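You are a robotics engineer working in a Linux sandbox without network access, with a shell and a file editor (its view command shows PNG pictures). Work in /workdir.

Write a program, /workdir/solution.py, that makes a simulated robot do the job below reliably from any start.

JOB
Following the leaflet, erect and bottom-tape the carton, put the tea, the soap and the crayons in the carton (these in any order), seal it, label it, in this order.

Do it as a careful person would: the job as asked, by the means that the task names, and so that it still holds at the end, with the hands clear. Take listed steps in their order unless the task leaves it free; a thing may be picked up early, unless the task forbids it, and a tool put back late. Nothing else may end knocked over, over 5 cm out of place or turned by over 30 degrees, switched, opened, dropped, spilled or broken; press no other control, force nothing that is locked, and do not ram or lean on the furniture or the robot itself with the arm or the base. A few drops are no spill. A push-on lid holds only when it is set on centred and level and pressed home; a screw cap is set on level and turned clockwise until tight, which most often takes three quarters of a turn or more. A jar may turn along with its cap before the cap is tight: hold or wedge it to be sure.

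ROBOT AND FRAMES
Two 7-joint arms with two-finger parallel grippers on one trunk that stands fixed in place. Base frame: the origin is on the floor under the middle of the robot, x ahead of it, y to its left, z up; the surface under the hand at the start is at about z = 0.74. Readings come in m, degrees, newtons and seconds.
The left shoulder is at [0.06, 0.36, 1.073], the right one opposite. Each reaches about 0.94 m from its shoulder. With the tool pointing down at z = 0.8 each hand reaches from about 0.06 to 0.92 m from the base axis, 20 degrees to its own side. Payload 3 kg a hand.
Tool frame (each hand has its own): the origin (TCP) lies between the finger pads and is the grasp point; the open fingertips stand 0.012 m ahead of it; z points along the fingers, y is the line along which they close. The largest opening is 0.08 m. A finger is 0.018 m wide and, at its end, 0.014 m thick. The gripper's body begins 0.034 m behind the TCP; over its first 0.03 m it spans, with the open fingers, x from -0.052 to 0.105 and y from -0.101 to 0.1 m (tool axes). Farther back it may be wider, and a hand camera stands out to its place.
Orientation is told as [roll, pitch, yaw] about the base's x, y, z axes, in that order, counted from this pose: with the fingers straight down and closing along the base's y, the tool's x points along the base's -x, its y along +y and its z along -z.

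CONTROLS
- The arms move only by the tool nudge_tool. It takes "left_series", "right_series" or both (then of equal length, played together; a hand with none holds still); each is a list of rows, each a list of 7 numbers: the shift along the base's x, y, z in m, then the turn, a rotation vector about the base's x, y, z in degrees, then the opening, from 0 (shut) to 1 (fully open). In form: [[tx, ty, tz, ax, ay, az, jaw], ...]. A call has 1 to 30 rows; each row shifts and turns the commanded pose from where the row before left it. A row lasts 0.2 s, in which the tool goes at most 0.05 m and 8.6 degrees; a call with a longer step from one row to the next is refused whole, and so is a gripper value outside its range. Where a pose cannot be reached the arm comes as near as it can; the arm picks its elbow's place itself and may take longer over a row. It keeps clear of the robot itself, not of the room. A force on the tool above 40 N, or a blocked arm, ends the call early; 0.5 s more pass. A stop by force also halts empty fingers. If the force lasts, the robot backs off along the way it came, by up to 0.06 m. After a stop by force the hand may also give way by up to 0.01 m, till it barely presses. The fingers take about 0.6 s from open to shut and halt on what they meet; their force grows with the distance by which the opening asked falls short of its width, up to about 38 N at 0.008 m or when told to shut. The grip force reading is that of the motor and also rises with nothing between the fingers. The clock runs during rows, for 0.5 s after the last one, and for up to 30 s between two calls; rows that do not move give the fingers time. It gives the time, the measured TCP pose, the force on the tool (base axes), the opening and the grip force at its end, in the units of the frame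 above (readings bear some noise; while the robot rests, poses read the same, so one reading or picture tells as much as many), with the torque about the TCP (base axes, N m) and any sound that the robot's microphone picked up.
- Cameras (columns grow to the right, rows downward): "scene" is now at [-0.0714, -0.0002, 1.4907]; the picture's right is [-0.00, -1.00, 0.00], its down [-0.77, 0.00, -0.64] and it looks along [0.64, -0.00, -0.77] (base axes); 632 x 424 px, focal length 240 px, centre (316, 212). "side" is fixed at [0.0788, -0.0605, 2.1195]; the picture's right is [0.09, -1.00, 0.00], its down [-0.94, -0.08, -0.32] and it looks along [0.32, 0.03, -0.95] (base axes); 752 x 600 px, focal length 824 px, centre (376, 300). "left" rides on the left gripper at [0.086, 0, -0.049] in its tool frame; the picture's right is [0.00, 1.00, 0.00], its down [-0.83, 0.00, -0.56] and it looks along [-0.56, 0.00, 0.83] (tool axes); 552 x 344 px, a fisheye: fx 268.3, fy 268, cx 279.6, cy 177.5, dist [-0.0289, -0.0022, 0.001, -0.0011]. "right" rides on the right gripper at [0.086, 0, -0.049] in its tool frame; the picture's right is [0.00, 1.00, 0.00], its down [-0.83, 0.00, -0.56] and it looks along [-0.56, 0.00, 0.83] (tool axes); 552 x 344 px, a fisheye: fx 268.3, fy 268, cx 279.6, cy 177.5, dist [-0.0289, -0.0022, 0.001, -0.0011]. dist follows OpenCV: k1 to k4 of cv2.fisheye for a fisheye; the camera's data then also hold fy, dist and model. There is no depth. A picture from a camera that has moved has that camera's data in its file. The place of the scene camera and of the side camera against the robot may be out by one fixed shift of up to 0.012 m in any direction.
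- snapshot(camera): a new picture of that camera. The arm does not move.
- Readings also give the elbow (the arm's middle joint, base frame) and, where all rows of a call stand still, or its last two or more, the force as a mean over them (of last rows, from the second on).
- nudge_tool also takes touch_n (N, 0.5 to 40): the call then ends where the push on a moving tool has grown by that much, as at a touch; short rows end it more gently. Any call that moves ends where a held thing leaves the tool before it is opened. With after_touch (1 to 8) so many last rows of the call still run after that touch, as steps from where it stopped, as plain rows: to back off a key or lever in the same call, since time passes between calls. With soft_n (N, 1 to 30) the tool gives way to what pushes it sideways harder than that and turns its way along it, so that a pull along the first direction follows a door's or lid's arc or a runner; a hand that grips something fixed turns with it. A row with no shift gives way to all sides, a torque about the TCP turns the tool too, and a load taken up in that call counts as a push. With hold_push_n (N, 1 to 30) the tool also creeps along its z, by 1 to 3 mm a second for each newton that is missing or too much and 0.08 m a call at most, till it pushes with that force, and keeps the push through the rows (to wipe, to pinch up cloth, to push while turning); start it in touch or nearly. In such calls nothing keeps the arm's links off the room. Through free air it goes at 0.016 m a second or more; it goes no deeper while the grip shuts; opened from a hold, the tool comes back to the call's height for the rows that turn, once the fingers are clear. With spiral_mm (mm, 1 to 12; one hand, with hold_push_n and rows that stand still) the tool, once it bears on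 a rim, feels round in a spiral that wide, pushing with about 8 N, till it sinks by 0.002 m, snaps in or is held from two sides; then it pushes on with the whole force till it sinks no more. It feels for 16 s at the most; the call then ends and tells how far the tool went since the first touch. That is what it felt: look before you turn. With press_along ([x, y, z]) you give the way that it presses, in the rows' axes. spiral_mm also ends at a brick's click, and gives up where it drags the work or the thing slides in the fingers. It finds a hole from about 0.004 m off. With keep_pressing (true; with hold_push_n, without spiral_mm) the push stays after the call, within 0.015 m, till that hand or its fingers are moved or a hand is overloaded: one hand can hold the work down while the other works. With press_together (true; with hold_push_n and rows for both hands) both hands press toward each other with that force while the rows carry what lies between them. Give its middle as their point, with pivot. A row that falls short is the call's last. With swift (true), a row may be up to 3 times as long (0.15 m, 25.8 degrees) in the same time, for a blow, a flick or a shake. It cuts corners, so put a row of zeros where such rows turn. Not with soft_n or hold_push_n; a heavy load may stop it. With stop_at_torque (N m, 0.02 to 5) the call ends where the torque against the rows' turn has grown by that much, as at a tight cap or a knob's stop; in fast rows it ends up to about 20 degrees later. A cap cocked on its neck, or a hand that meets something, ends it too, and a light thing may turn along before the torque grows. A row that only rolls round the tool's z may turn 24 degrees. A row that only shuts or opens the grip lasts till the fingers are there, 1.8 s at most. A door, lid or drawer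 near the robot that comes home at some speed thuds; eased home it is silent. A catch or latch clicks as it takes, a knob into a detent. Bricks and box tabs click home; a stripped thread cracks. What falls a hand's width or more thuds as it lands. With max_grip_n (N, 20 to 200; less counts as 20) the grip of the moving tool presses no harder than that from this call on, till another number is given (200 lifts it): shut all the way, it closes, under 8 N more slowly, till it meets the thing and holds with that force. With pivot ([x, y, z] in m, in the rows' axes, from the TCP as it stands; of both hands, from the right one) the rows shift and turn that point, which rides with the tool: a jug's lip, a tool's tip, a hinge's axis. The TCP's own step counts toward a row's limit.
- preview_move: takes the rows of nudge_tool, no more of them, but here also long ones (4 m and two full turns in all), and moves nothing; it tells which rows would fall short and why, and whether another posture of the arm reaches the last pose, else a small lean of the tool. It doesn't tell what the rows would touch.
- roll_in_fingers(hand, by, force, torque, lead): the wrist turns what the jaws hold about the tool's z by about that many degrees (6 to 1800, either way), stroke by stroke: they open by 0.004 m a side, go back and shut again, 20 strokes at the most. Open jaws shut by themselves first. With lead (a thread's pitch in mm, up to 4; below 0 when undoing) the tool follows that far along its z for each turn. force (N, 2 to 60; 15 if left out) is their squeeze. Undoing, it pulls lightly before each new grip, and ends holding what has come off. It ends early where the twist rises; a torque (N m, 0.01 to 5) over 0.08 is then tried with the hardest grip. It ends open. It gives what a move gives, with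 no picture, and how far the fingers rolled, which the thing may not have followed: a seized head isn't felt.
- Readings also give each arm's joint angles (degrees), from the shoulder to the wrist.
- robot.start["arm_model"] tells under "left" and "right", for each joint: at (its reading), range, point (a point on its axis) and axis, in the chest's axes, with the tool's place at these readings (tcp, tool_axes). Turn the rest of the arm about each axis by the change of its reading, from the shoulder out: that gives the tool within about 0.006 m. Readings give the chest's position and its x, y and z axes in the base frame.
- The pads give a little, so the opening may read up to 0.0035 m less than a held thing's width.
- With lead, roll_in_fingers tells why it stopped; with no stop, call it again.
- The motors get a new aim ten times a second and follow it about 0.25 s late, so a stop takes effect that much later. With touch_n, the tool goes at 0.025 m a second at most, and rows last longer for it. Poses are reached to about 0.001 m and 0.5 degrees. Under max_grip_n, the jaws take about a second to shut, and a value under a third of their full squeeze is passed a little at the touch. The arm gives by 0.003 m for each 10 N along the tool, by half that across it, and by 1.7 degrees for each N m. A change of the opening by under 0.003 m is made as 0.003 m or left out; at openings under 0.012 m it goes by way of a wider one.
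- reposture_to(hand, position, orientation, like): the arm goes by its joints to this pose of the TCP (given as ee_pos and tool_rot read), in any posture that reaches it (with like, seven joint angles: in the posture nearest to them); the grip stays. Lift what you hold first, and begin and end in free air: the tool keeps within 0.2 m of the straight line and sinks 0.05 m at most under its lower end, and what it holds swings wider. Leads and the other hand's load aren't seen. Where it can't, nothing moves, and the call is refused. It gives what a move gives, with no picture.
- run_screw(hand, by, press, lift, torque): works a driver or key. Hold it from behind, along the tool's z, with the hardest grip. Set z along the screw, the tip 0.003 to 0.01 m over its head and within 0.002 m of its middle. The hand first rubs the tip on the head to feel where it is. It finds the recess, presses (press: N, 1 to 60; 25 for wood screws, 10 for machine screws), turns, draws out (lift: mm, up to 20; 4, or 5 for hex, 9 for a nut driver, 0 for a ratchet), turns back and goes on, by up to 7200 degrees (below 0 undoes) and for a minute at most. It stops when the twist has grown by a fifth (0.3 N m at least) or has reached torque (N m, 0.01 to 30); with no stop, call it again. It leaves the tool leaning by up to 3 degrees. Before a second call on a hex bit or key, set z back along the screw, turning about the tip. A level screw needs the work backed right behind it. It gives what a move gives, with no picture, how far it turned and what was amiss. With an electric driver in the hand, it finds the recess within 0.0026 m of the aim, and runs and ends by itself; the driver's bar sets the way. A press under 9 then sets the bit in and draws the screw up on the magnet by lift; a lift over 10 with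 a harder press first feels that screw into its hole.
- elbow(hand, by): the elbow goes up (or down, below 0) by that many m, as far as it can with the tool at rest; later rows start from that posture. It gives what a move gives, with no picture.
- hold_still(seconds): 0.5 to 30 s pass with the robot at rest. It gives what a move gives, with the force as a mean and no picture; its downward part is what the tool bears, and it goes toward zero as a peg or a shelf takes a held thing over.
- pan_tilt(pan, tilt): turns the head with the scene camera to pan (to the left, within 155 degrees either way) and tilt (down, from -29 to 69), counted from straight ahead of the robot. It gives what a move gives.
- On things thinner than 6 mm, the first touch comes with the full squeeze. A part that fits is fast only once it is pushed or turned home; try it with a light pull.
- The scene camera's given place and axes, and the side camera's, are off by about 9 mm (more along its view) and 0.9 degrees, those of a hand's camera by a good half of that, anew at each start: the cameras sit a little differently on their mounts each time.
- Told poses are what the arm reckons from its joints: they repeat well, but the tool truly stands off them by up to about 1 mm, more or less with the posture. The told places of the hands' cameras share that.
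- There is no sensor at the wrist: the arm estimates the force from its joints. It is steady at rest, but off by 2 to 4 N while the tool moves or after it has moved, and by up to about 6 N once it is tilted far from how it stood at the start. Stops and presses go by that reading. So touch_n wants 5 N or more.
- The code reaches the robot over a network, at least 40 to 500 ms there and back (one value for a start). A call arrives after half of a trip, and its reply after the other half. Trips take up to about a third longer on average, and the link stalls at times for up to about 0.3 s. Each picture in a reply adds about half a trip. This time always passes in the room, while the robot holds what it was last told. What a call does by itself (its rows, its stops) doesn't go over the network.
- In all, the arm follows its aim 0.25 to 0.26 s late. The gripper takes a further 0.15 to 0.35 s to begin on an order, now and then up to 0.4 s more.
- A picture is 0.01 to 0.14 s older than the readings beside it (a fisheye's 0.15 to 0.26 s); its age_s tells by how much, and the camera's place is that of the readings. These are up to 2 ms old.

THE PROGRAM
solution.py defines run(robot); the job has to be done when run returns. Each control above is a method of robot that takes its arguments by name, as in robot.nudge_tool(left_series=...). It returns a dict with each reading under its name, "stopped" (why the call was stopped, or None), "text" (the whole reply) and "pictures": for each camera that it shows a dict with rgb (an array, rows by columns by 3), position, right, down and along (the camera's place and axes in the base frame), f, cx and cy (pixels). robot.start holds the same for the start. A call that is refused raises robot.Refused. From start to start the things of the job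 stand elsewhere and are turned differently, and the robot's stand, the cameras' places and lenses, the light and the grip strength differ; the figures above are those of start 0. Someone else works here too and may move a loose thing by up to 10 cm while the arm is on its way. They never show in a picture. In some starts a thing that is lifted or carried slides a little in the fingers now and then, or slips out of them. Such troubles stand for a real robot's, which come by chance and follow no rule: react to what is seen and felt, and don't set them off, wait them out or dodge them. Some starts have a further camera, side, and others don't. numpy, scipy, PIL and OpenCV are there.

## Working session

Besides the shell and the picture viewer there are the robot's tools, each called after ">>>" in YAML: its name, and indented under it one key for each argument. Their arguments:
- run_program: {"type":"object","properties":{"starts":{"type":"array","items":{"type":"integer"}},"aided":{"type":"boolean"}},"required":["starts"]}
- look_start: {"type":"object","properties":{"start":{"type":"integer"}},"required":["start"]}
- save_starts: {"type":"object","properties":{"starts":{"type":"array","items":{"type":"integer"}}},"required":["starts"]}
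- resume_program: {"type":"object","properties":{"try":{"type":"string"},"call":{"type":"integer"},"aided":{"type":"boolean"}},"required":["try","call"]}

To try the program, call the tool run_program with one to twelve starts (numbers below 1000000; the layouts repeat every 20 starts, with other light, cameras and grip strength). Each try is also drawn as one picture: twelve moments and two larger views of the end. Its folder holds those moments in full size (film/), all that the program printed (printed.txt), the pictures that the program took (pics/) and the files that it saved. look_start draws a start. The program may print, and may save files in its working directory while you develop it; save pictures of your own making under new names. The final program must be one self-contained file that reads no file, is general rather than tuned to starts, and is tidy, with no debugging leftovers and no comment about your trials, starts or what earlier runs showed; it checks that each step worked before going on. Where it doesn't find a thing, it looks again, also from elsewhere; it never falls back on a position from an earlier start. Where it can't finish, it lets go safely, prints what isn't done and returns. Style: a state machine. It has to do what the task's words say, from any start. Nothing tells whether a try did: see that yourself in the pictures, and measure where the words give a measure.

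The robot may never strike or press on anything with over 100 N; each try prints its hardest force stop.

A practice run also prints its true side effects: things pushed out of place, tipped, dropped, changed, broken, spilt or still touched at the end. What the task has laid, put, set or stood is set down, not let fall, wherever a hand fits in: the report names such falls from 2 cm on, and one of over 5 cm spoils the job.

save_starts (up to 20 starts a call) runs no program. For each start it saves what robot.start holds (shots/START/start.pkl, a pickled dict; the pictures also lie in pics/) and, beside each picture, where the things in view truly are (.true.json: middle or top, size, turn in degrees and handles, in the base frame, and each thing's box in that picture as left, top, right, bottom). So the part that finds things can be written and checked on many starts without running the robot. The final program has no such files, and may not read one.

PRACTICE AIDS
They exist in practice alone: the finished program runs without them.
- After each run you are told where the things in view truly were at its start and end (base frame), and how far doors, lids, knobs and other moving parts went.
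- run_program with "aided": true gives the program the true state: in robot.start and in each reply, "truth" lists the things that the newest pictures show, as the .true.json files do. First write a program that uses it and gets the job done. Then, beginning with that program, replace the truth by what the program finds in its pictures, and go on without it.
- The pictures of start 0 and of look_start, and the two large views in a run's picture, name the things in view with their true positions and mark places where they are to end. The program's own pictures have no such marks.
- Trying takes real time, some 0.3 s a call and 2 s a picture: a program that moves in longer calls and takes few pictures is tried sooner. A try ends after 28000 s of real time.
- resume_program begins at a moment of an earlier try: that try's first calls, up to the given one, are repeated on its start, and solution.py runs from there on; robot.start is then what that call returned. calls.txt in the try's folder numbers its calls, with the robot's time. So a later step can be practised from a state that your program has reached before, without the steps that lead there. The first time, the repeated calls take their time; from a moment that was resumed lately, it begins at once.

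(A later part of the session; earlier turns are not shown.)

```bash
cd /workdir; cat src/c_plan.py
```

```text
# ---------------------------------------------------------------------------- hand poses of the steps
# flat: the folded carton's middle, heading from its short panel to its long one; the bottom flaps are
# on its right. box: the standing carton's middle, heading along the seam; the front wall is on its left.

def pinning(flat, height):
    """The left fingertips on the short panel of the flat carton."""
    return touching(flat(-0.105, 0, height), leaning(flat.a, 33, True), 0.7, (-0.008, 0, 0.012))


def lifting_flap(flat, angle, radius):
    """One right pad against the edge of the long bottom flap, which has risen by angle."""
    tilt = np.interp(angle, (25, 65), (15, 25))
    edge = flat(0.049, -0.051 - radius * cos(angle), 0.009 + radius * sin(angle))
    return touching(edge, tool_axes(flat.n * sin(tilt) - UP * cos(tilt), flat.a), 0.75, (0, 0.03, 0.005))


def opening(stand, skew):
    """The right hand holds the standing tube by its back flap; a left finger swings the short wall out to skew."""
    box = stand.moved(by=90 - skew / 2)
    wall, flap = level(box.heading + skew), UP * cos(28) - box.n * sin(28)
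    corner = box(0.1) - 0.07 * wall
    pushed = corner + 0.115 * wall + 0.004 * level(box.heading + skew - 90) + 0.155 * UP
    held = corner - 0.08 * box.a - 0.002 * box.n + (RIM['bottom'] + 0.003) * UP + 0.047 * flap
    return (touching(pushed, leaning(-stand.n, 78, True), 1.0, (0, -0.04, 0.011)),
            Pose(held, tool_axes(-flap, -box.a), 0.0))


def squeezing(box, start_skew, skew, gap=0.0):
    """Shut fingertips on the tube's two sharp corners, as far apart as these are at skew."""
    line = unit(LENGTH * box.a + WIDTH * level(box.heading + start_skew))
    half = np.linalg.norm(0.2 * X + 0.14 * level(skew)) / 2 + 0.001 + gap
    facing = level(heading_of(line) + np.interp(skew, (110, 160), (0, 20)))
    return tuple(touching(box(up=0.15) + s * half * line, leaning(-s * facing, 80, True), 0.0) for s in (1, -1))


def holding_front_flap(box, skew, flaps, end):
    fold = turn(box.a * flaps[2])
    return Pose(box(up=RIM[end]) + WIDTH / 2 * level(box.heading + skew) + 0.056 * fold @ UP, fold @ leaning(box.a, 0))


def spreading(box, rim, side, angle, lever):
    """Shut fingertips inside a long flap that leans outward by angle."""
    radius = np.interp(angle, (80, 100), (lever, 0.044))
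    point = box(0, side * (0.069 + radius * sin(angle)), rim + radius * cos(angle))
    R = leaning(-side * box.n, np.interp(angle, (30, 80), (20, 0)))
    return touching(point, R, 0.0, (0.008 * np.clip((90 - angle) / 10, -1, 1), 0, 0.012))


def folding_end(box, rim, end, angle, radius, inward=-0.003):
    """Shut right fingertips on top of the edge of a short flap (end: 1 far, -1 near), folded in by angle."""
    ahead = end * (0.098 - radius * sin(angle) + 0.002 * cos(angle) - inward)
    return touching(box(ahead, 0.005, rim - 0.004 + radius * cos(angle) + CARD * sin(angle)), leaning(box.n, 0), 0.0)


def holding_ends(box, rim, depth):
    """The open right fingers on both short flaps."""
    return touching(box(0, -0.045, rim - depth), leaning(box.n, 0), 1.0)


def folding_side(box, rim, side, angle):
    """Shut fingertips outside a long flap that is folded in by angle."""
    radius, tilt = np.interp(angle, (-30, 50), (0.066, 0.05)), np.interp(angle, (-70, -40, 0, 60), (70, 82, 70, 62))
    point = box(0, side * (0.07 - radius * sin(angle) + CARD * cos(angle)), rim + radius * cos(angle) + CARD * sin(angle))
    part = (-0.008 * np.clip((angle + tilt - 90) / 20, -1, 1), 0, 0.012)
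    return touching(point, leaning(-side * box.n, tilt, True), 0.0, part)


def beside_flap(box, rim, side, angle):
    return folding_side(box, rim, side, angle).shifted(side * 0.025 * box.n)


def holding_seam(box, rim, depth):
    """The right fingers on both long flaps at the far end."""
    return touching(box(0.062, 0, rim + CARD - depth), leaning(level(box.heading + 140), 30), 0.9, (0.006, 0, 0.012))


def holding_lid(box, rim, depth):
    """The right fingers on the near right corner of the shut flaps."""
    return touching(box(-0.06, -0.045, rim + CARD - depth), leaning(box.n, 20), 0.3, (0.008, 0, 0.012))


# The roller's way as (ahead, height over the rim, the gun's dip, share of the twist). On a wall the hand is
# twisted against the handle, which turns a little between the pads and so presses the roller on like a spring.
# Raising the gun at the far wall brings the blade to the tape.
TAPE_START = ((-0.125, 0.09, 96, 0), (-0.125, -0.049, 96, 0))
TAPE_NEAR = ((-0.108, -0.044, 96, 0), (-0.108, -0.036, 96, 0.7), (-0.108, 0.003, 96, 0.7))
TAPE_CORNER = ((-0.108, 0.007, 98, 0.1), (-0.106, 0.018, 100, 0), (-0.1, 0.027, 102, 0), (-0.092, 0.026, 103, 0))
TAPE_LAND = ((-0.091, 0.013, 103, 0), (-0.045, 0.013, 112, 0))
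TAPE_TOP = ((-0.02, 0.013, 102, 0), (0.0, 0.013, 90, 0), (0.05, 0.012, 70, 0), (0.1, 0.009, 55, 0))
TAPE_FAR = ((0.107, 0.012, 50, 0), (0.119, 0.012, 40, 0), (0.122, -0.003, 32, 0), (0.113, -0.006, 32, 0),
            (0.113, -0.014, 32, -0.1), (0.113, -0.028, 33, -1), (0.114, -0.044, 34, -1))
TAPE_CUT = tuple((np.interp(dip, (52, 70), (0.114, 0.121)), -0.044, dip, -1) for dip in range(46, 71, 4))
TAPE_END = ((0.135, -0.04, 60, 0), (0.135, 0.08, 80, 0))


def taping(box, rim, way, slip=(0, 0), twist=10, skew=90):
    """The left hand's poses that take the gun's roller along a way. slip: how the gun has slid and pivoted between the pads."""
    poses = []
    for ahead, height, dip, share in way:
        axle = level(box.heading + np.interp(abs(ahead), (0.09, 0.105), (90, skew)))     # parallel to the wall, or the roller would skid
        nose = -cos(dip) * np.cross(axle, UP) - sin(dip) * UP
        grip = box(ahead, 0, rim + height) - np.stack([nose, np.cross(axle, nose), axle], 1) @ ROLLER
        R = tool_axes(-axle, nose) @ turn(UP * share * twist) @ turn(Y * slip[1])
        poses.append(touching(grip, R, None, slip[0] * X))
    return poses


def gripping_gun(gun, rolled=0.0):
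    """The left hand on the handle of the gun, which lies on the table or is rolled up on the rim of its roll."""
    rim, roll = gun(0.046, 0.061), turn(-rolled * gun.a)
    return Pose(rim + roll @ (gun(*GUN_GRIP) - rim), roll @ tool_axes(-UP, gun.a))


def raising_gun(nose, facing, angle):
    """The left hand on the end of the gun's handle, raised by angle about the gun's nose. facing: 1 if the camera is toward the nose."""
    point = nose(up=0.012 * ramp(angle, 56, 90)) + turn(angle * nose.n) @ (0.028 * UP - 0.292 * nose.a)
    return Pose(point, turn(-min(0.7 * angle, 40) * nose.n) @ tool_axes(-UP, facing * nose.a))     # the lean keeps the nose ahead


def sliding_gun(gun, goal, lean, yaw):
    """The way of the left fingertips on top of the lying gun's roll."""
    return [touching(spot(*GUN_ROLL), leaning(level(yaw), lean), 0.5, (0.008 * np.sign(lean), 0, 0.012)) for spot in (gun, goal)]


def turning_gun(gun, goal, lie, facing):
    """The way of the left hand on the handle of the lying gun."""
    spots = [gun.toward(goal, share) for share in np.linspace(0, 1, 10)]
    return [Pose(spot(-0.07, HANDLE_SIDE[lie], 0.029), tool_axes(-UP, facing * spot.a), 0.55) for spot in spots]


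def tipping_gun(gun, lie, side, facing):
    """The way of the left hand that takes the standing gun by its handle and tilts it to one side, past its balance."""
    stance, edge = STANCES[lie], gun(0, side * 0.026)
    tilts = [turn(-side * angle * gun.a) for angle in np.linspace(0, stance.tilt, 6)]
    return [Pose(edge + tilt @ (gun(*stance.grip) - edge), tilt @ tool_axes(-UP, facing * gun.a), 0.9) for tilt in tilts]


def clamping(box, side, turned, gap, lift=0.0):
    """Open fingertips gap off a long wall of the carton, which is turned by 0 to 180 from bottom up to upright."""
    slant = np.interp(turned, (0, 180), (35, -25))
    low = 0.105 if turned < 90 else RIM['bottom'] + CARD - 0.105
    height = 0.18 * sin(turned) + low * abs(cos(turned)) ** 1.5 + lift
    point = box(0, side * ((WIDTH + CARD) / 2 + gap + 0.008 * abs(sin(slant))), height)
    return touching(point, turn(box.n * turned) @ leaning(-side * box.n, 90 - slant), 1.0)


def pushing(box, rim, side, gap):
    """Open fingertips gap off a long wall of the carton."""
    return touching(box(0, side * ((WIDTH + CARD) / 2 + gap), rim - 0.028), leaning(-side * box.n, 50), 1.0, (-0.008, 0, 0.012))


# The hand does not fit into the carton. So a low thing that goes on its floor is taken at one end and
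# aslant, and hangs down to the floor when the hand stands upright; the crayons go on the soap.
Style = namedtuple('Style', 'off_centre tilt over_top')
MOVING = Style(0, 0, -0.004), Style(0.015, 25, -0.004)
PACKING = {'tea': Style(0.014, 0, 0.003), 'soap': Style(0.037, 23, 0.005), 'crayons': Style(0.006, 0, 0.002)}
BERTHS = {'tea': (-0.04, 180), 'soap': (0.018, 0), 'crayons': (0.035, 0)}       # the hand's place along the carton, and its yaw


def packing_style(name, size):
    return PACKING[name] if size == GOODS[name] else Style(0.006 if name == 'tea' else 0, 0, 0.002)


def gripping_good(spot, size, style):
    return Pose(spot(-style.off_centre, 0, size[2] + style.over_top), leaning(spot.a, style.tilt), (size[1] + 0.016) / 0.08)


def holding_label(label, ahead, height, jaw=None):
    """The right hand from behind and left of the label, which slopes down and ahead from between its fingers."""
    return Pose(label(ahead, 0.004, height), tool_axes(unit(label.a - UP) - label.n, -label.n), jaw)


def label_place(box):
    return box.moved(0, WIDTH / 4 - 0.001, 180)


def laying_label(label, lid, laid):
    """The right hand's pose when that much of the label's length lies on the lid."""
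    free = (LABEL[0] - 0.008 - laid) * cos(45)
    return holding_label(label, LABEL[0] / 2 - laid - free, lid + free)


def pressing_label(label, ahead, left, height):
    return touching(label(ahead, left, height), leaning(label.n, 45), 0.0, (0.008, 0, 0.012))


# ---------------------------------------------------------------------------- room and reach

class Block:
    """The room that a thing takes; its near face may lean back by slope."""

    def __init__(self, spot, size, slope=0.0):
        self.spot, self.size, self.slope = spot, size, slope

    def gap(self, balls):
        """How far the nearest of some balls (x, y, z, radius) keeps off."""
        a, n, z = np.moveaxis(self.spot.local(balls[..., :3]), -1, 0)
        length, width, height = self.size
        front = (self.slope * z - a - length / 2) / np.hypot(1, self.slope)
        out = np.stack([np.maximum(front, a - length / 2), abs(n) - width / 2, z - height])
        return (np.linalg.norm(np.maximum(out, 0), axis=0) + np.minimum(out.max(0), 0) - balls[..., 3]).min(-1)


def gun_blocks(gun):
    return [Block(gun.moved(-0.08, -0.016), (0.14, 0.024, 0.042)), Block(gun.moved(0.046, 0.008), (0.105, 0.11, 0.058)),
            Block(gun.moved(0.125, -0.04), (0.06, 0.05, 0.058))]


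def carton_blocks(box):
    """The upright carton, its long flaps spread."""
    return [Block(box, (0.21, 0.15, 0.175)), Block(box, (0.2, 0.28, 0.135))]


GUN_BALLS = ((-0.108, 0, 0, 0.016), (*HUB[:2], 0, 0.053), (0.168, 0.037, 0, 0.027))


def hand_balls(pose, load=()):
    """The hand as balls (x, y, z, radius)."""
    half = 0.04 * (pose.jaw or 0)
    balls = [(0, y, z, r) for y in np.linspace(-0.08, 0.08, 7) for z, r in ((-0.056, 0.023), (-0.087, 0.026), (-0.135, 0.022))]
    balls += [(-0.032, 0, -0.063, 0.027), (0.09, 0, -0.068, 0.022), (0, 0, -0.15, 0.046), (0, 0, -0.235, 0.05)]
    balls += [(0, s * (half + y), z, r) for s in (1, -1) for y, z, r in ((0.007, 0.004, 0.008), (0.016, -0.022, 0.011))]
    balls = np.array(balls + list(load))
    return np.c_[pose.p + balls[:, :3] @ pose.R.T, balls[:, 3]]


def sheet(spot, length, width, height=0.0, spacing=0.06):
    """Points (balls without size) all over a level rectangle."""
    points = product(*(np.linspace(-side / 2, side / 2, int(side / spacing) + 2) for side in (length, width)))
    return np.array([(*spot(a, n, height), 0) for a, n in points])


def spread_over(places, balls):
    """A copy of the balls for each of the places."""
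    return np.c_[places, np.zeros(len(places))][:, None] + balls


def cheapest(choices):
    """Of tuples that begin with a cost, the rest of the cheapest."""
    return min(choices, key=lambda choice: choice[0])[1:]


def cramped(gap):
    return np.maximum(1 - gap / 0.04, 0) ** 4


def awkward(p, R):
    """What it costs, counted as lost room, for the right hand to come down to a pose."""
    return 0.008 * np.maximum(strain('right', p, R), strain('right', p + 0.28 * UP, R)) ** 4


class Layout:
    """What stands where on the table, and the choice of places to work in."""

    def __init__(self, table, leaflet, label, gun, goods):
        self.table, self.gun, self.label, self.goods = table, gun, label, goods
        self.leaflet = Block(leaflet, LEAFLET, LEAFLET_SLOPE)
        self.work = self.stand = self.swept = self.open_carton = None

    def fixed_blocks(self):
        return [self.leaflet, Block(self.label.moved(0.026), FEEDER), Block(self.label, (*LABEL, FEEDER[2]))]

    def blocks(self, without=None):
        return (self.fixed_blocks() + gun_blocks(self.gun) + (carton_blocks(self.open_carton) if self.open_carton else [])
                + [good for name, good in self.goods.items() if name != without])

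    def gap(self, balls, without=None):
        return np.min([block.gap(balls) for block in self.blocks(without)], 0)

    def places(self):
        places = np.array([(x, y, 0) for x in np.arange(0.34, 0.66, 0.01) for y in np.arange(-0.06, 0.35, 0.01)])
        if self.table.margin(places).max() < 0.1:
            raise Trouble('there is no place to work on the table')
        return places[self.table.margin(places) > 0.09]

    def place_costs(self, places, empty_handed, with_gun, card, footprint):
        """How cramped some steps, given about the base's axis, are at each place; and the room that they sweep."""
        low = np.vstack([card] + [hand_balls(pose) for _, pose in empty_handed])
        swept = np.vstack([low] + [hand_balls(pose, GUN_BALLS if hand == 'left' else ()) for hand, pose in with_gun])
        gaps = [block.gap(spread_over(places, swept)) for block in self.fixed_blocks()]
        gaps += [block.gap(spread_over(places, low)) for block in gun_blocks(self.gun)]
        gaps.append(Block(Spot(*SHOULDER['left'][:2], 0), (0.24, 0.24, 0.42)).gap(spread_over(places, swept)))
        gaps.append(self.table.margin(spread_over(places, footprint)).min(1) + 0.01)
        strains = [strain(hand, places + pose.p, pose.R) ** 4 for hand, pose in empty_handed + with_gun]
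        return sum(map(cramped, gaps)) + sum(strains), swept

    def work_costs(self, places, heading):
        box = Spot(0, 0, heading)
        poses = [(h, clamping(box, s, turned, 0.02)) for h, s in SIDE.items() for turned in (0, 30, 90, 150, 180)]
        poses += [(h, beside_flap(box, rim, s, angle)) for h, s in SIDE.items() for rim, angle in zip(RIM.values(), (-55, -80))]
        poses.append(('right', Arms.aloft(folding_end(box, RIM['bottom'], 1, 0, FLAP))))
        with_gun = [('left', pose) for rim in RIM.values() for pose in taping(box, rim, TAPE_START + TAPE_FAR[2::4] + TAPE_CUT[-1:] + TAPE_END[:1])]
        with_gun.append(('right', holding_seam(box, RIM['top'], 0)))
        corners = [clamping(box, side, turned, -0.012).p + turn(box.n * turned) @ (end * LENGTH / 2 * box.a + up * UP)
                   for turned, side, end, up in product(range(0, 181, 15), (1, -1), (1, -1), (-0.105, 0.07))]
        card = np.vstack([sheet(box, 0.21, 0.27, 0.09), np.c_[corners, np.zeros(len(corners))]])
        return self.place_costs(places, poses, with_gun, card, sheet(box, LENGTH, WIDTH))

    def stand_costs(self, places, flat):
        stand = Spot(0, 0, 0)
        lying, tube = stand.moved(by=-90), stand.moved(by=72)
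        pairs = [(pinning(lying, 0.01), lifting_flap(lying, 0, 0.08)), opening(stand, 0), opening(stand, 90),
                 squeezing(tube, 36, 36, 0.03), squeezing(tube, 36, 130)]
        card = np.vstack([sheet(Spot(0, 0, flat.heading).toward(lying, share), *FLAT) for share in np.linspace(0, 1, 13)])
        return self.place_costs(places, [item for pair in pairs for item in zip(HANDS, pair)], [], card, sheet(stand, 0.24, 0.1))

    def choose_places(self, flat):
        """Where to open the carton (stand) and where to do the rest (work): with most room and reach, and leaving room for the goods."""
        places = self.places()
        distance = np.linalg.norm((places - flat.origin)[:, :2], axis=1)
        headings = np.arange(-25, 6, 5)
        work_costs, work_swept = zip(*[self.work_costs(places, heading) for heading in headings])
        work_costs = np.array(work_costs) + 2 * distance ** 2 + 0.002 * abs(headings)[:, None]
        stand_costs, stand_swept = self.stand_costs(places, flat)
        choices = []
        for _ in range(8):
            turned, work = np.unravel_index(work_costs.argmin(), work_costs.shape)
            work = places[work]
            costs = stand_costs + 0.2 * distance + 0.4 * np.linalg.norm(places - work, axis=1)
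            stand = places[costs.argmin()]
            self.work, self.stand = Spot(*work[:2], headings[turned]), Spot(*stand[:2], 0)
            slide = [sheet(flat.toward(Spot(*stand[:2], flat.heading), share), *FLAT) for share in (0, 0.5)]
            slide += [sheet(self.stand.moved(by=50).toward(self.work, share), 0.24, 0.18) for share in (0, 0.5, 1)]
            self.swept = np.vstack([work_swept[turned] + (*work, 0), stand_swept + (*stand, 0)] + slide)
            lack = max(0.012 - self.room_for_goods(), 0)
            choices.append((work_costs.min() + costs.min() + (lack / 0.005) ** 2, self.work, self.stand, self.swept))
            if not lack:
                break
            work_costs[:, places[:, 1] < work[1] + 0.03] += 100
            stand_costs[places[:, 1] < stand[1] + 0.03] += 1
        self.work, self.stand, self.swept = cheapest(choices)

    def labelling_place(self, box):
        """Where the sealed carton leaves room at the feeder and both hands reach its lid."""
        places, spot, lid = self.places(), Spot(0, 0, box.heading), RIM['top'] + CARD
        label = label_place(spot)
        poses = [('right', laying_label(label, lid, 0.02)), ('left', pressing_label(label, 0.04, -0.012, lid))]
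        costs, _ = self.place_costs(places, poses, [], *[sheet(spot, LENGTH, WIDTH)] * 2)
        at_feeder = np.vstack([hand_balls(holding_label(self.label, ahead, FEEDER[2])) for ahead in (-0.08, -0.04)])
        costs += cramped(Block(spot, (LENGTH, WIDTH, lid)).gap(spread_over(-places, at_feeder)))
        x, y, _ = places[np.argmin(costs + 0.5 * np.linalg.norm((places - box.origin)[:, :2], axis=1))]
        return Spot(x, y, box.heading)

    def room_for_goods(self):
        trial, least = copy(self), 1
        trial.goods = dict(self.goods)
        for name in self.in_the_way():
            spot, room = trial.free_place(name)
            trial.goods[name] = Block(spot, self.goods[name].size)
            least = min(least, room)
        return least

    def in_the_way(self):
        return [name for name, good in self.goods.items() if good.gap(self.swept) < 0.02]

    def best_grip(self, name, styles, spot=None):
        """Of some ways to grip a good, from either end, the first with room for the hand: its pose, the good's spot and that room."""
        choices = []
        for rank, (style, by) in enumerate(product(styles, (0, 180))):
            turned = (spot or self.goods[name].spot).moved(by=by)
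            pose = gripping_good(turned, self.goods[name].size, style)
            room = self.gap(np.vstack([hand_balls(pose), hand_balls(pose.raised(0.1))]), name)
            room = min(room, 0.008) - awkward(pose.p, pose.R)
            choices.append((1e-4 * (rank // 2) + 5e-6 * abs(wrap(turned.heading - 50)) - room, pose, turned, room))
        return cheapest(choices)

    def free_place(self, name):
        """A spot for a good, out of the way of the work and with room to take it up again; and that room."""
        good = self.goods[name]
        places = np.array([(x, y, 0) for x in np.arange(0.25, 0.85, 0.01) for y in np.arange(-0.6, 0.4, 0.01)])
        low = self.swept[self.swept[:, 2] - self.swept[:, 3] < TABLE + good.size[2] + 0.025]
        work_gap = (np.linalg.norm(places[:, None, :2] - low[:, :2], axis=2) - low[:, 3]).min(1) - 0.055
        choices = []
        for heading in range(-30, 121, 30):
            spot = Spot(0, 0, heading)
            body = spread_over(places, sheet(spot, *good.size[:2]))
            poses = [gripping_good(spot, good.size, style) for style in (MOVING[0], packing_style(name, good.size))]
            hands = spread_over(places, np.vstack([*map(hand_balls, poses)]))
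            room = np.min([work_gap - 0.02, self.gap(body, name), self.table.margin(body).min(1) - 0.01, self.gap(hands, name) + 0.01,
                           *[block.gap(hands) + 0.01 for block in carton_blocks(self.work)]], 0)
            cost = (-np.minimum(room, 0.03) + 3 * sum(awkward(places + pose.p, pose.R) for pose in poses)
                    + 0.01 * np.linalg.norm((places - good.spot.origin)[:, :2], axis=1))
            choices.append((cost.min(), Spot(*places[cost.argmin(), :2], heading), room[cost.argmin()]))
        return cheapest(choices)

    def easiest(self, carton, ways):
        """Of some ways for the left hand, the first that has room beside the shut carton and is within reach."""
        blocks = self.fixed_blocks() + [Block(carton.box, (0.21, 0.15, RIM[carton.end] + 0.05))]
        choices = []
        for rank, way in enumerate(ways):
            balls = np.vstack([hand_balls(pose) for pose in way + [way[0].raised(by) for by in (0.05, 0.1, 0.15)]])
            room, most_strain = min(block.gap(balls) for block in blocks), max(strain('left', pose.p, pose.R) for pose in way)
            choices.append((4 * cramped(2 * room) + most_strain ** 4 + 0.5 * rank / len(ways), way))
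        return cheapest(choices)[0]

    def best_drag(self, name):
        """Shut fingertips on top of a good, and the shift that slides it to where it can be gripped."""
        good, shifts = self.goods[name], []
        for distance, heading in product((0.02, 0.04, 0.06), range(0, 360, 30)):
            shift = distance * level(heading)
            spot = Spot(*(good.spot.origin + shift)[:2], good.spot.heading)
            body = np.vstack([sheet(good.spot.toward(spot, share), *good.size[:2], spacing=0.015) for share in (0.5, 1)])
            room = min(self.best_grip(name, MOVING, spot)[2], self.gap(body, name) + 0.005, self.table.margin(spot.origin) - 0.025)
            shifts.append((0.01 * distance - room, shift))
        poses = [touching(good.spot(up=good.size[2]), leaning(level(yaw), 0), 0.0) for yaw in range(-60, 151, 15)]
        return max(poses, key=lambda pose: self.gap(hand_balls(pose), name) - awkward(pose.p, pose.R)), *cheapest(shifts)
```

```bash
cd /workdir; cat src/a_base.py; sed -n 288,316p src/d_job.py
```

```text
"""Erects, bottom-tapes, packs, seals and labels a carton with two arms.

The job is a state machine (class Job). Every state measures what it works on with the hand
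cameras, acts, checks the outcome and names the next state. Lengths are in m, angles in degrees.
"""
from collections import Counter, namedtuple
from contextlib import suppress
from copy import copy
from itertools import combinations, permutations, product

import cv2
import numpy as np
from scipy.optimize import least_squares
from scipy.spatial.transform import Rotation

# ---------------------------------------------------------------------------- sizes of things

TABLE = 0.74
LENGTH, WIDTH, CARD, FLAP = 0.204, 0.144, 0.0035, 0.071     # carton, between the middles of its walls
RIM = {'bottom': 0.172, 'top': 0.103}                       # height of the long hinges of the end that is up
FLAT = (0.344, 0.243)                                       # the carton as it lies folded
GOODS = {'tea': (0.075, 0.05, 0.06), 'soap': (0.085, 0.052, 0.034), 'crayons': (0.1, 0.048, 0.028)}
LABEL = (0.113, 0.066)
FEEDER = (0.118, 0.12, 0.075)
LEAFLET, LEAFLET_SLOPE = (0.193, 0.42, 0.265), 0.5
GUN_GRIP = np.array([-0.026, -0.016, 0.029])                # on the handle, from the lying gun's middle
GUN_ROLL = np.array([0.046, 0.008, 0.057])                  # on top of its roll, likewise
HANDLE_SIDE = {'hub up': -0.016, 'hub down': 0.018}         # how far the handle lies left of that middle
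ROLLER = np.array([0.168, -0.037, 0.0])                     # the gun's roller, from the grip
HUB, HUB_RADIUS = np.array([0.067, -0.024, -0.026]), 0.036  # the hub of its roll, in the gripping tool's axes
Stance = namedtuple('Stance', 'pitch grip tilt')            # of the gun on edge, about its roll; how far a hand can tilt it
STANCES = {'on its back': Stance(20, (-0.115, 0, 0.038), 36), 'on its head': Stance(-52, (-0.09, 0, 0.21), 55)}
LENS = np.array([0.086, 0.0, -0.049])                       # a hand's camera, in the tool's axes
HANDS = ('left', 'right')
SIDE = {'left': 1, 'right': -1}

# ---------------------------------------------------------------------------- geometry

X, Y, UP = np.eye(3)
SHOULDER = {hand: np.array([0.06, 0.36 * side, 1.073]) for hand, side in SIDE.items()}
DOWN = np.diag([-1.0, 1.0, -1.0])                           # the tool's axes with the fingers straight down


def vec(*parts):
    return np.array(parts, float)


def unit(v):
    return v / np.maximum(np.linalg.norm(v, axis=-1, keepdims=True), 1e-12)


def sin(angle):
    return np.sin(np.radians(angle))


def cos(angle):
    return np.cos(np.radians(angle))


def acos(value):
    return np.degrees(np.arccos(np.clip(value, -1, 1)))


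def wrap(angle, period=360):
    return (angle + period / 2) % period - period / 2


def level(angle):
    """The level unit vector with this heading."""
    return np.array([cos(angle), sin(angle), 0 * angle]).T


def heading_of(v):
    return np.degrees(np.arctan2(v[..., 1], v[..., 0]))


def turn(rotation_vector):
    return Rotation.from_rotvec(rotation_vector, degrees=True).as_matrix()


def turn_between(start, end):
    return Rotation.from_matrix(end @ start.T).as_rotvec(degrees=True)


class Spot:
    """A place on the table with a heading: a points ahead, n to the left. Calling it gives a point."""

    def __init__(self, x, y, heading):
        self.x, self.y, self.heading = x, y, heading
        self.origin, self.a, self.n = vec(x, y, TABLE), level(heading), level(heading + 90)
        self.axes = np.stack([self.a, self.n, UP], 1)

    def __call__(self, ahead=0.0, left=0.0, up=0.0):
        return self.origin + self.axes @ vec(ahead, left, up)

    def __iter__(self):
        return iter((self.x, self.y, self.heading))

    def world(self, points):
        return self.origin + np.asarray(points) @ self.axes.T

    def local(self, points):
        return (points - self.origin) @ self.axes

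    def moved(self, ahead=0.0, left=0.0, by=0.0):
        return Spot(*self(ahead, left)[:2], self.heading + by)

    def toward(self, other, share):
        x, y, _ = self.origin + share * (other.origin - self.origin)
        return Spot(x, y, self.heading + share * wrap(other.heading - self.heading))

    def near(self, other, distance, angle):
        return (np.linalg.norm(self.origin - other.origin) < distance
                and abs(wrap(self.heading - other.heading)) <= angle)


class Pose(namedtuple('Pose', 'p R jaw', defaults=[None])):
    """The TCP, the tool's axes and the opening (None: as it is)."""

    def shifted(self, by):
        return self._replace(p=self.p + by)

    def raised(self, by):
        return self.shifted(by * UP)

    def at_height(self, height):
        return self.raised(TABLE + height - self.p[2])

    def opened(self, jaw):
        return self._replace(jaw=jaw)


def tool_axes(z, x):
    z = unit(z)
    x = unit(x - z * (x @ z))
    return np.stack([x, np.cross(z, x), z], 1)


def leaning(toward, angle, camera_up=False):
    """Fingers tilted from straight down toward a level direction; the camera is behind or above them."""
    side = 1 if camera_up else -1
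    return tool_axes(toward * sin(angle) - UP * cos(angle), side * (toward * cos(angle) + UP * sin(angle)))


def touching(point, R, jaw=None, with_part=(0, 0, 0.012)):
    """The pose that brings a part of the hand (by default the fingertips) to a point."""
    return Pose(point - R @ vec(*with_part), R, jaw)


def looking(eye, target, ahead=None):
    """The pose that puts the hand's camera at eye, aimed at target, the fingers on the side ahead."""
    along = unit(target - eye)
    ahead = unit(along * vec(1, 1, 0)) if ahead is None else ahead
    down = unit(ahead - along * (ahead @ along))
    R = tool_axes(0.827 * along - 0.562 * down, -0.562 * along - 0.827 * down)
    return touching(eye, R, 1.0, LENS)


# ---------------------------------------------------------------------------- moving the arms

def posture(hand, p, R):
    """The seven joint angles with which an arm, its elbow up, takes a pose (or many places p)."""
    upper, lower = 0.3266, 0.3928                   # shoulder to elbow to wrist
    flange = p - 0.207 * R[:, 2] - SHOULDER[hand]
    forearm, under = unit(flange * (1, 1, 0)), -UP
    for _ in range(6):
        across = forearm @ R[:, :2]
        bent = np.where(((forearm - under / 2) @ R[:, :2] * across).sum(-1) < 0, -1, 1)     # the wrist bends a little backward too
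        back = -unit(across) * bent[..., None]
        wrist = flange + 0.088 * back @ R[:, :2].T
        out, reach = unit(wrist * (1, 1, 0)), np.clip(np.linalg.norm(wrist, axis=-1), 0.1, 0.719)
        slope = acos(unit(wrist)[..., 2])
        lean = slope - acos((reach ** 2 + upper ** 2 - lower ** 2) / (2 * reach * upper)) - 14.6
        pitch = slope + acos((reach ** 2 + lower ** 2 - upper ** 2) / (2 * reach * lower)) + 12.1
        forearm, under = (sin(angle)[..., None] * out + cos(angle)[..., None] * UP for angle in (pitch, pitch + 90))
    mirror = -SIDE[hand]
    return np.stack([mirror * heading_of(out), lean, 0 * lean, pitch - lean,
                     mirror * np.degrees(np.arctan2(bent * (np.cross(forearm, under) @ R[:, 2]), bent * (under @ R[:, 2]))),
                     bent * acos(forearm @ R[:, 2]), wrap(45 - mirror * heading_of(back)) - 45], -1)


def strain(hand, p, R):
    """0 where an arm takes a pose with ease, about 1 where one of its joints comes to its end."""
    _, _, _, elbow, twist, bend, last = np.moveaxis(posture(hand, p, R), -1, 0)
    return np.max([(90 - elbow) / 45, (65 - elbow) / 20, (elbow - 158) / 14, (abs(twist) - 125) / 35, (-10 - bend) / 20,
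                   (abs(last + 45) - 135) / 30, 0 * elbow], 0)


class Trouble(Exception):
    """A step did not go as meant."""


class Arms:
    """Moves the hands through lists of poses and keeps the newest readings."""

    MIDDLE_YAW = {'left': -40, 'right': 25}     # a hand never turns through the yaw opposite to this
    PARK = {'left': looking(vec(0.4, 0.6, 1.24), vec(0.56, 0.44, TABLE), X),
            'right': looking(vec(0.38, -0.32, 1.24), vec(0.56, -0.22, TABLE), X)}

    def __init__(self, robot):
        self.robot, self.reading, self.heard = robot, robot.start, ''
        self.aim = {h: self.pose(h).opened(min(1.0, self.width(h) / 0.08)) for h in HANDS}

    def pose(self, hand):
        R = Rotation.from_euler('xyz', self.reading[hand + '_tool_rot'], degrees=True).as_matrix() @ DOWN
        return Pose(vec(*self.reading[hand + '_ee_pos']), R)

    def width(self, hand):
        return self.reading[hand + '_width']

    def force(self, hand):
        return vec(*self.reading[hand + '_wrist_force'])

    def holds(self, hand):
        return self.aim[hand].jaw == 0 and self.width(hand) > 0.012

    def call(self, control, **arguments):
        self.reading = getattr(self.robot, control)(**arguments)
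        self.heard += ' '.join(line for line in self.reading['text'].splitlines() if line.startswith('heard'))
        if self.reading['stopped']:
            self.aim = {h: self.pose(h).opened(self.aim[h].jaw) for h in HANDS}
            raise Trouble(self.reading['stopped'])

    def wait(self, seconds):
        self.call('hold_still', seconds=seconds)

    def tilt_and_yaw(self, hand, R):
        axis = np.cross(-UP, R[:, 2])
        tilt = unit(axis) * np.degrees(np.arctan2(np.linalg.norm(axis), -R[2, 2]))
        yaw = heading_of(-turn(-tilt) @ R[:, 0])
        return vec(tilt[0], tilt[1], self.MIDDLE_YAW[hand] + wrap(yaw - self.MIDDLE_YAW[hand]))

    def between(self, hand, start, end, count):
        """count poses that lead from start to end, the tilt and the yaw changing evenly."""
        a, b = self.tilt_and_yaw(hand, start.R), self.tilt_and_yaw(hand, end.R)
        jaw = start.jaw if end.jaw is None else end.jaw
        poses = []
        for share in np.arange(1, count + 1) / count:
            v = a + share * (b - a)
            poses.append(Pose(start.p + share * (end.p - start.p), turn(v * (1, 1, 0)) @ turn(v * UP) @ DOWN, jaw))
        return poses

    def go(self, left=(), right=(), step=0.04, exact=True, **options):
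        """Both hands pass their poses in time with each other, at most step a row."""
        ways = {h: list(way) for h, way in zip(HANDS, (left, right)) if len(way)}
        paths = {h: [self.aim[h]] for h in ways}
        for i in range(max(map(len, ways.values()))):
            ends = {h: way[min(i, len(way) - 1)] for h, way in ways.items()}
            count = 1
            for h, end in ends.items():
                start = paths[h][-1]
                change = self.tilt_and_yaw(h, end.R) - self.tilt_and_yaw(h, start.R)
                count = max(count, np.linalg.norm(end.p - start.p) / step, (np.hypot(*change[:2]) + abs(change[2])) / 8)
            for h, end in ends.items():
                paths[h] += self.between(h, paths[h][-1], end, int(np.ceil(count)))
        self.follow({h: path[1:] for h, path in paths.items()}, exact, **options)

    def follow(self, paths, exact, **options):
        while any(paths.values()):
            series = {}
            for h in paths:
                part, paths[h] = [self.aim[h]] + paths[h][:30], paths[h][30:]
                series[h + '_series'] = [[*map(float, b.p - a.p), *map(float, turn_between(a.R, b.R)), float(b.jaw)]
                                         for a, b in zip(part, part[1:])]
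                self.aim[h] = part[-1]
            self.call('nudge_tool', **series, **options)
            short = [h for h in paths if any(key.startswith(h + ' hand out of reach') for key in self.reading)]
            for h in short:
                meant, self.aim[h] = self.aim[h], self.pose(h).opened(self.aim[h].jaw)
                miss = np.linalg.norm(meant.p - self.aim[h].p) + np.linalg.norm(turn_between(meant.R, self.aim[h].R)) / 500
                if miss > (0.012 if exact else 0.1):
                    raise Trouble(f'the {h} hand cannot reach its pose')
            if short and any(paths.values()):
                return self.go(**paths, exact=exact, **options)

    def move(self, hand, *poses, **options):
        self.go(**{hand: poses}, **options)

    def grip(self, hand, jaw):
        self.move(hand, self.aim[hand].opened(jaw))
        return self.width(hand)

    def lower(self, hand, pose):
        """Brings what a hand holds down to a pose, or till it rests on something: it may have slid in the fingers."""
        with suppress(Trouble):
            self.move(hand, pose.opened(None), step=0.003, touch_n=16)

    def press(self, hand, pose, force):
        """Brings a hand down on something at about this pose, till it bears on it with that force."""
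        self.move(hand, pose.raised(0.006), step=0.015)
        self.move(hand, pose.raised(-0.001), step=0.003)
        for _ in range(6):
            missing = force - self.force(hand)[2]
            if missing < 3:
                return
            self.move(hand, self.aim[hand].raised(-min(missing / 3500, 0.004)), step=0.002)
        raise Trouble(f'there is nothing under the {hand} hand')

    def slide(self, hand, way, force):
        """Presses the fingertips on a thing and takes it along a way over the table."""
        self.press(hand, way[0], force)
        self.move(hand, *[pose.shifted(self.aim[hand].p - way[0].p) for pose in way], step=0.02)
        self.move(hand, way[-1].raised(0.05))

    def travel(self, exact=True, **goals):
        """Hands rise clear of everything on the table, swing over their goals and come down to them."""
        low = {h: [self.aloft(self.aim[h])] for h in goals if self.aim[h].p[2] < TABLE + 0.31}
        if low:
            self.go(**low, exact=False)
        for h in [h for h in goals if not self.swing(h, self.aloft(goals[h]))]:
            self.cross(h, self.aloft(goals[h]))
        self.go(**{h: [goal] for h, goal in goals.items()}, exact=exact)

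    @staticmethod
    def aloft(pose):
        return pose.at_height(max(0.33, pose.p[2] - TABLE))

    def swing(self, hand, pose):
        """Goes to a pose by the joints and so sheds the crooked posture that builds up over rows. Tells whether it could."""
        joints = posture(hand, pose.p, pose.R)
        if np.linalg.norm(pose.p - self.aim[hand].p) < 0.03 and abs(joints - self.reading[hand + '_joint angles']).max() < 15:
            return True
        try:
            self.call('reposture_to', hand=hand, position=pose.p.tolist(), like=joints.tolist(),
                      orientation=Rotation.from_matrix(pose.R @ DOWN).as_euler('xyz', degrees=True).tolist())
        except self.robot.Refused:
            return False
        self.aim[hand] = pose.opened(self.aim[hand].jaw)
        return True

    def cross(self, hand, pose):
        """Goes through free air: by the joints if that can be done, else by rows."""
        if not self.swing(hand, pose):
            self.move(hand, pose, exact=False)
            self.straighten(hand)

    def straighten(self, hand):
        self.call('elbow', hand=hand, by=0.3)
        self.swing(hand, self.aim[hand])

    def park(self, *hands):
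        """Takes hands out of the way, to where they overlook the table."""
        away = [h for h in hands or HANDS if np.linalg.norm(self.aim[h].p - self.PARK[h].p) > 0.005]
        if away:
            self.travel(**{h: self.PARK[h] for h in away})
        """Folds a short flap in by pressing on its edge, which pins the light carton to the table meanwhile."""
        box, rim = self.carton.box, RIM[self.carton.end]
        flaps = list(self.carton.flaps)
        standing, end = (0, -1) if flaps[0] < 40 else (1, 1)
        angles = np.linspace(flaps[standing], 90, 10)
        way = [folding_end(box, rim, end, angle, np.interp(angle, (20, 60), (0.068, 0.074))) for angle in angles]
        self.arms.travel(left=Arms.PARK['left'], right=way[0].raised(0.015))
        self.arms.move('right', *way, step=0.004)
        self.arms.move('right', *[folding_end(box, rim, end, angle, 0.059, 0.013) for angle in (100, 110)], step=0.008)
        self.arms.move('right', *[folding_end(box, rim, end, angle, 0.075) for angle in range(90, 39, -10)], step=0.015)
        flaps[standing] = 54
        self.carton = self.carton._replace(flaps=tuple(flaps))
        return 'inspect'

    def fold_sides(self):
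        """Folds the long flaps over the short ones, which are held down for it, and creases them."""
        arms, box, rim = self.arms, self.carton.box, RIM[self.carton.end]
        starts = {h: max(angle - 15, -80) for h, angle in zip(HANDS, self.carton.flaps[2:])}
        arms.travel(left=beside_flap(box, rim, 1, starts['left']), right=holding_ends(box, rim, -0.08))
        if max(self.carton.flaps[2:]) < 25:
            arms.move('right', holding_ends(box, rim, 0.02), step=0.01)
        for hand, side in SIDE.items():
            if hand == 'right':
                arms.travel(right=beside_flap(box, rim, side, starts[hand]))
            way = [folding_side(box, rim, side, angle) for angle in np.linspace(starts[hand], 90, 14)]
            arms.move(hand, *way, way[-1].raised(-0.007), step=0.008)
        arms.wait(8)
        arms.go(*[[folding_side(box, rim, side, angle) for angle in (75, 60, 45, 30, 10)] for side in (1, -1)])
        self.carton = self.carton._replace(flaps=(88, 88, 48, 48))
```

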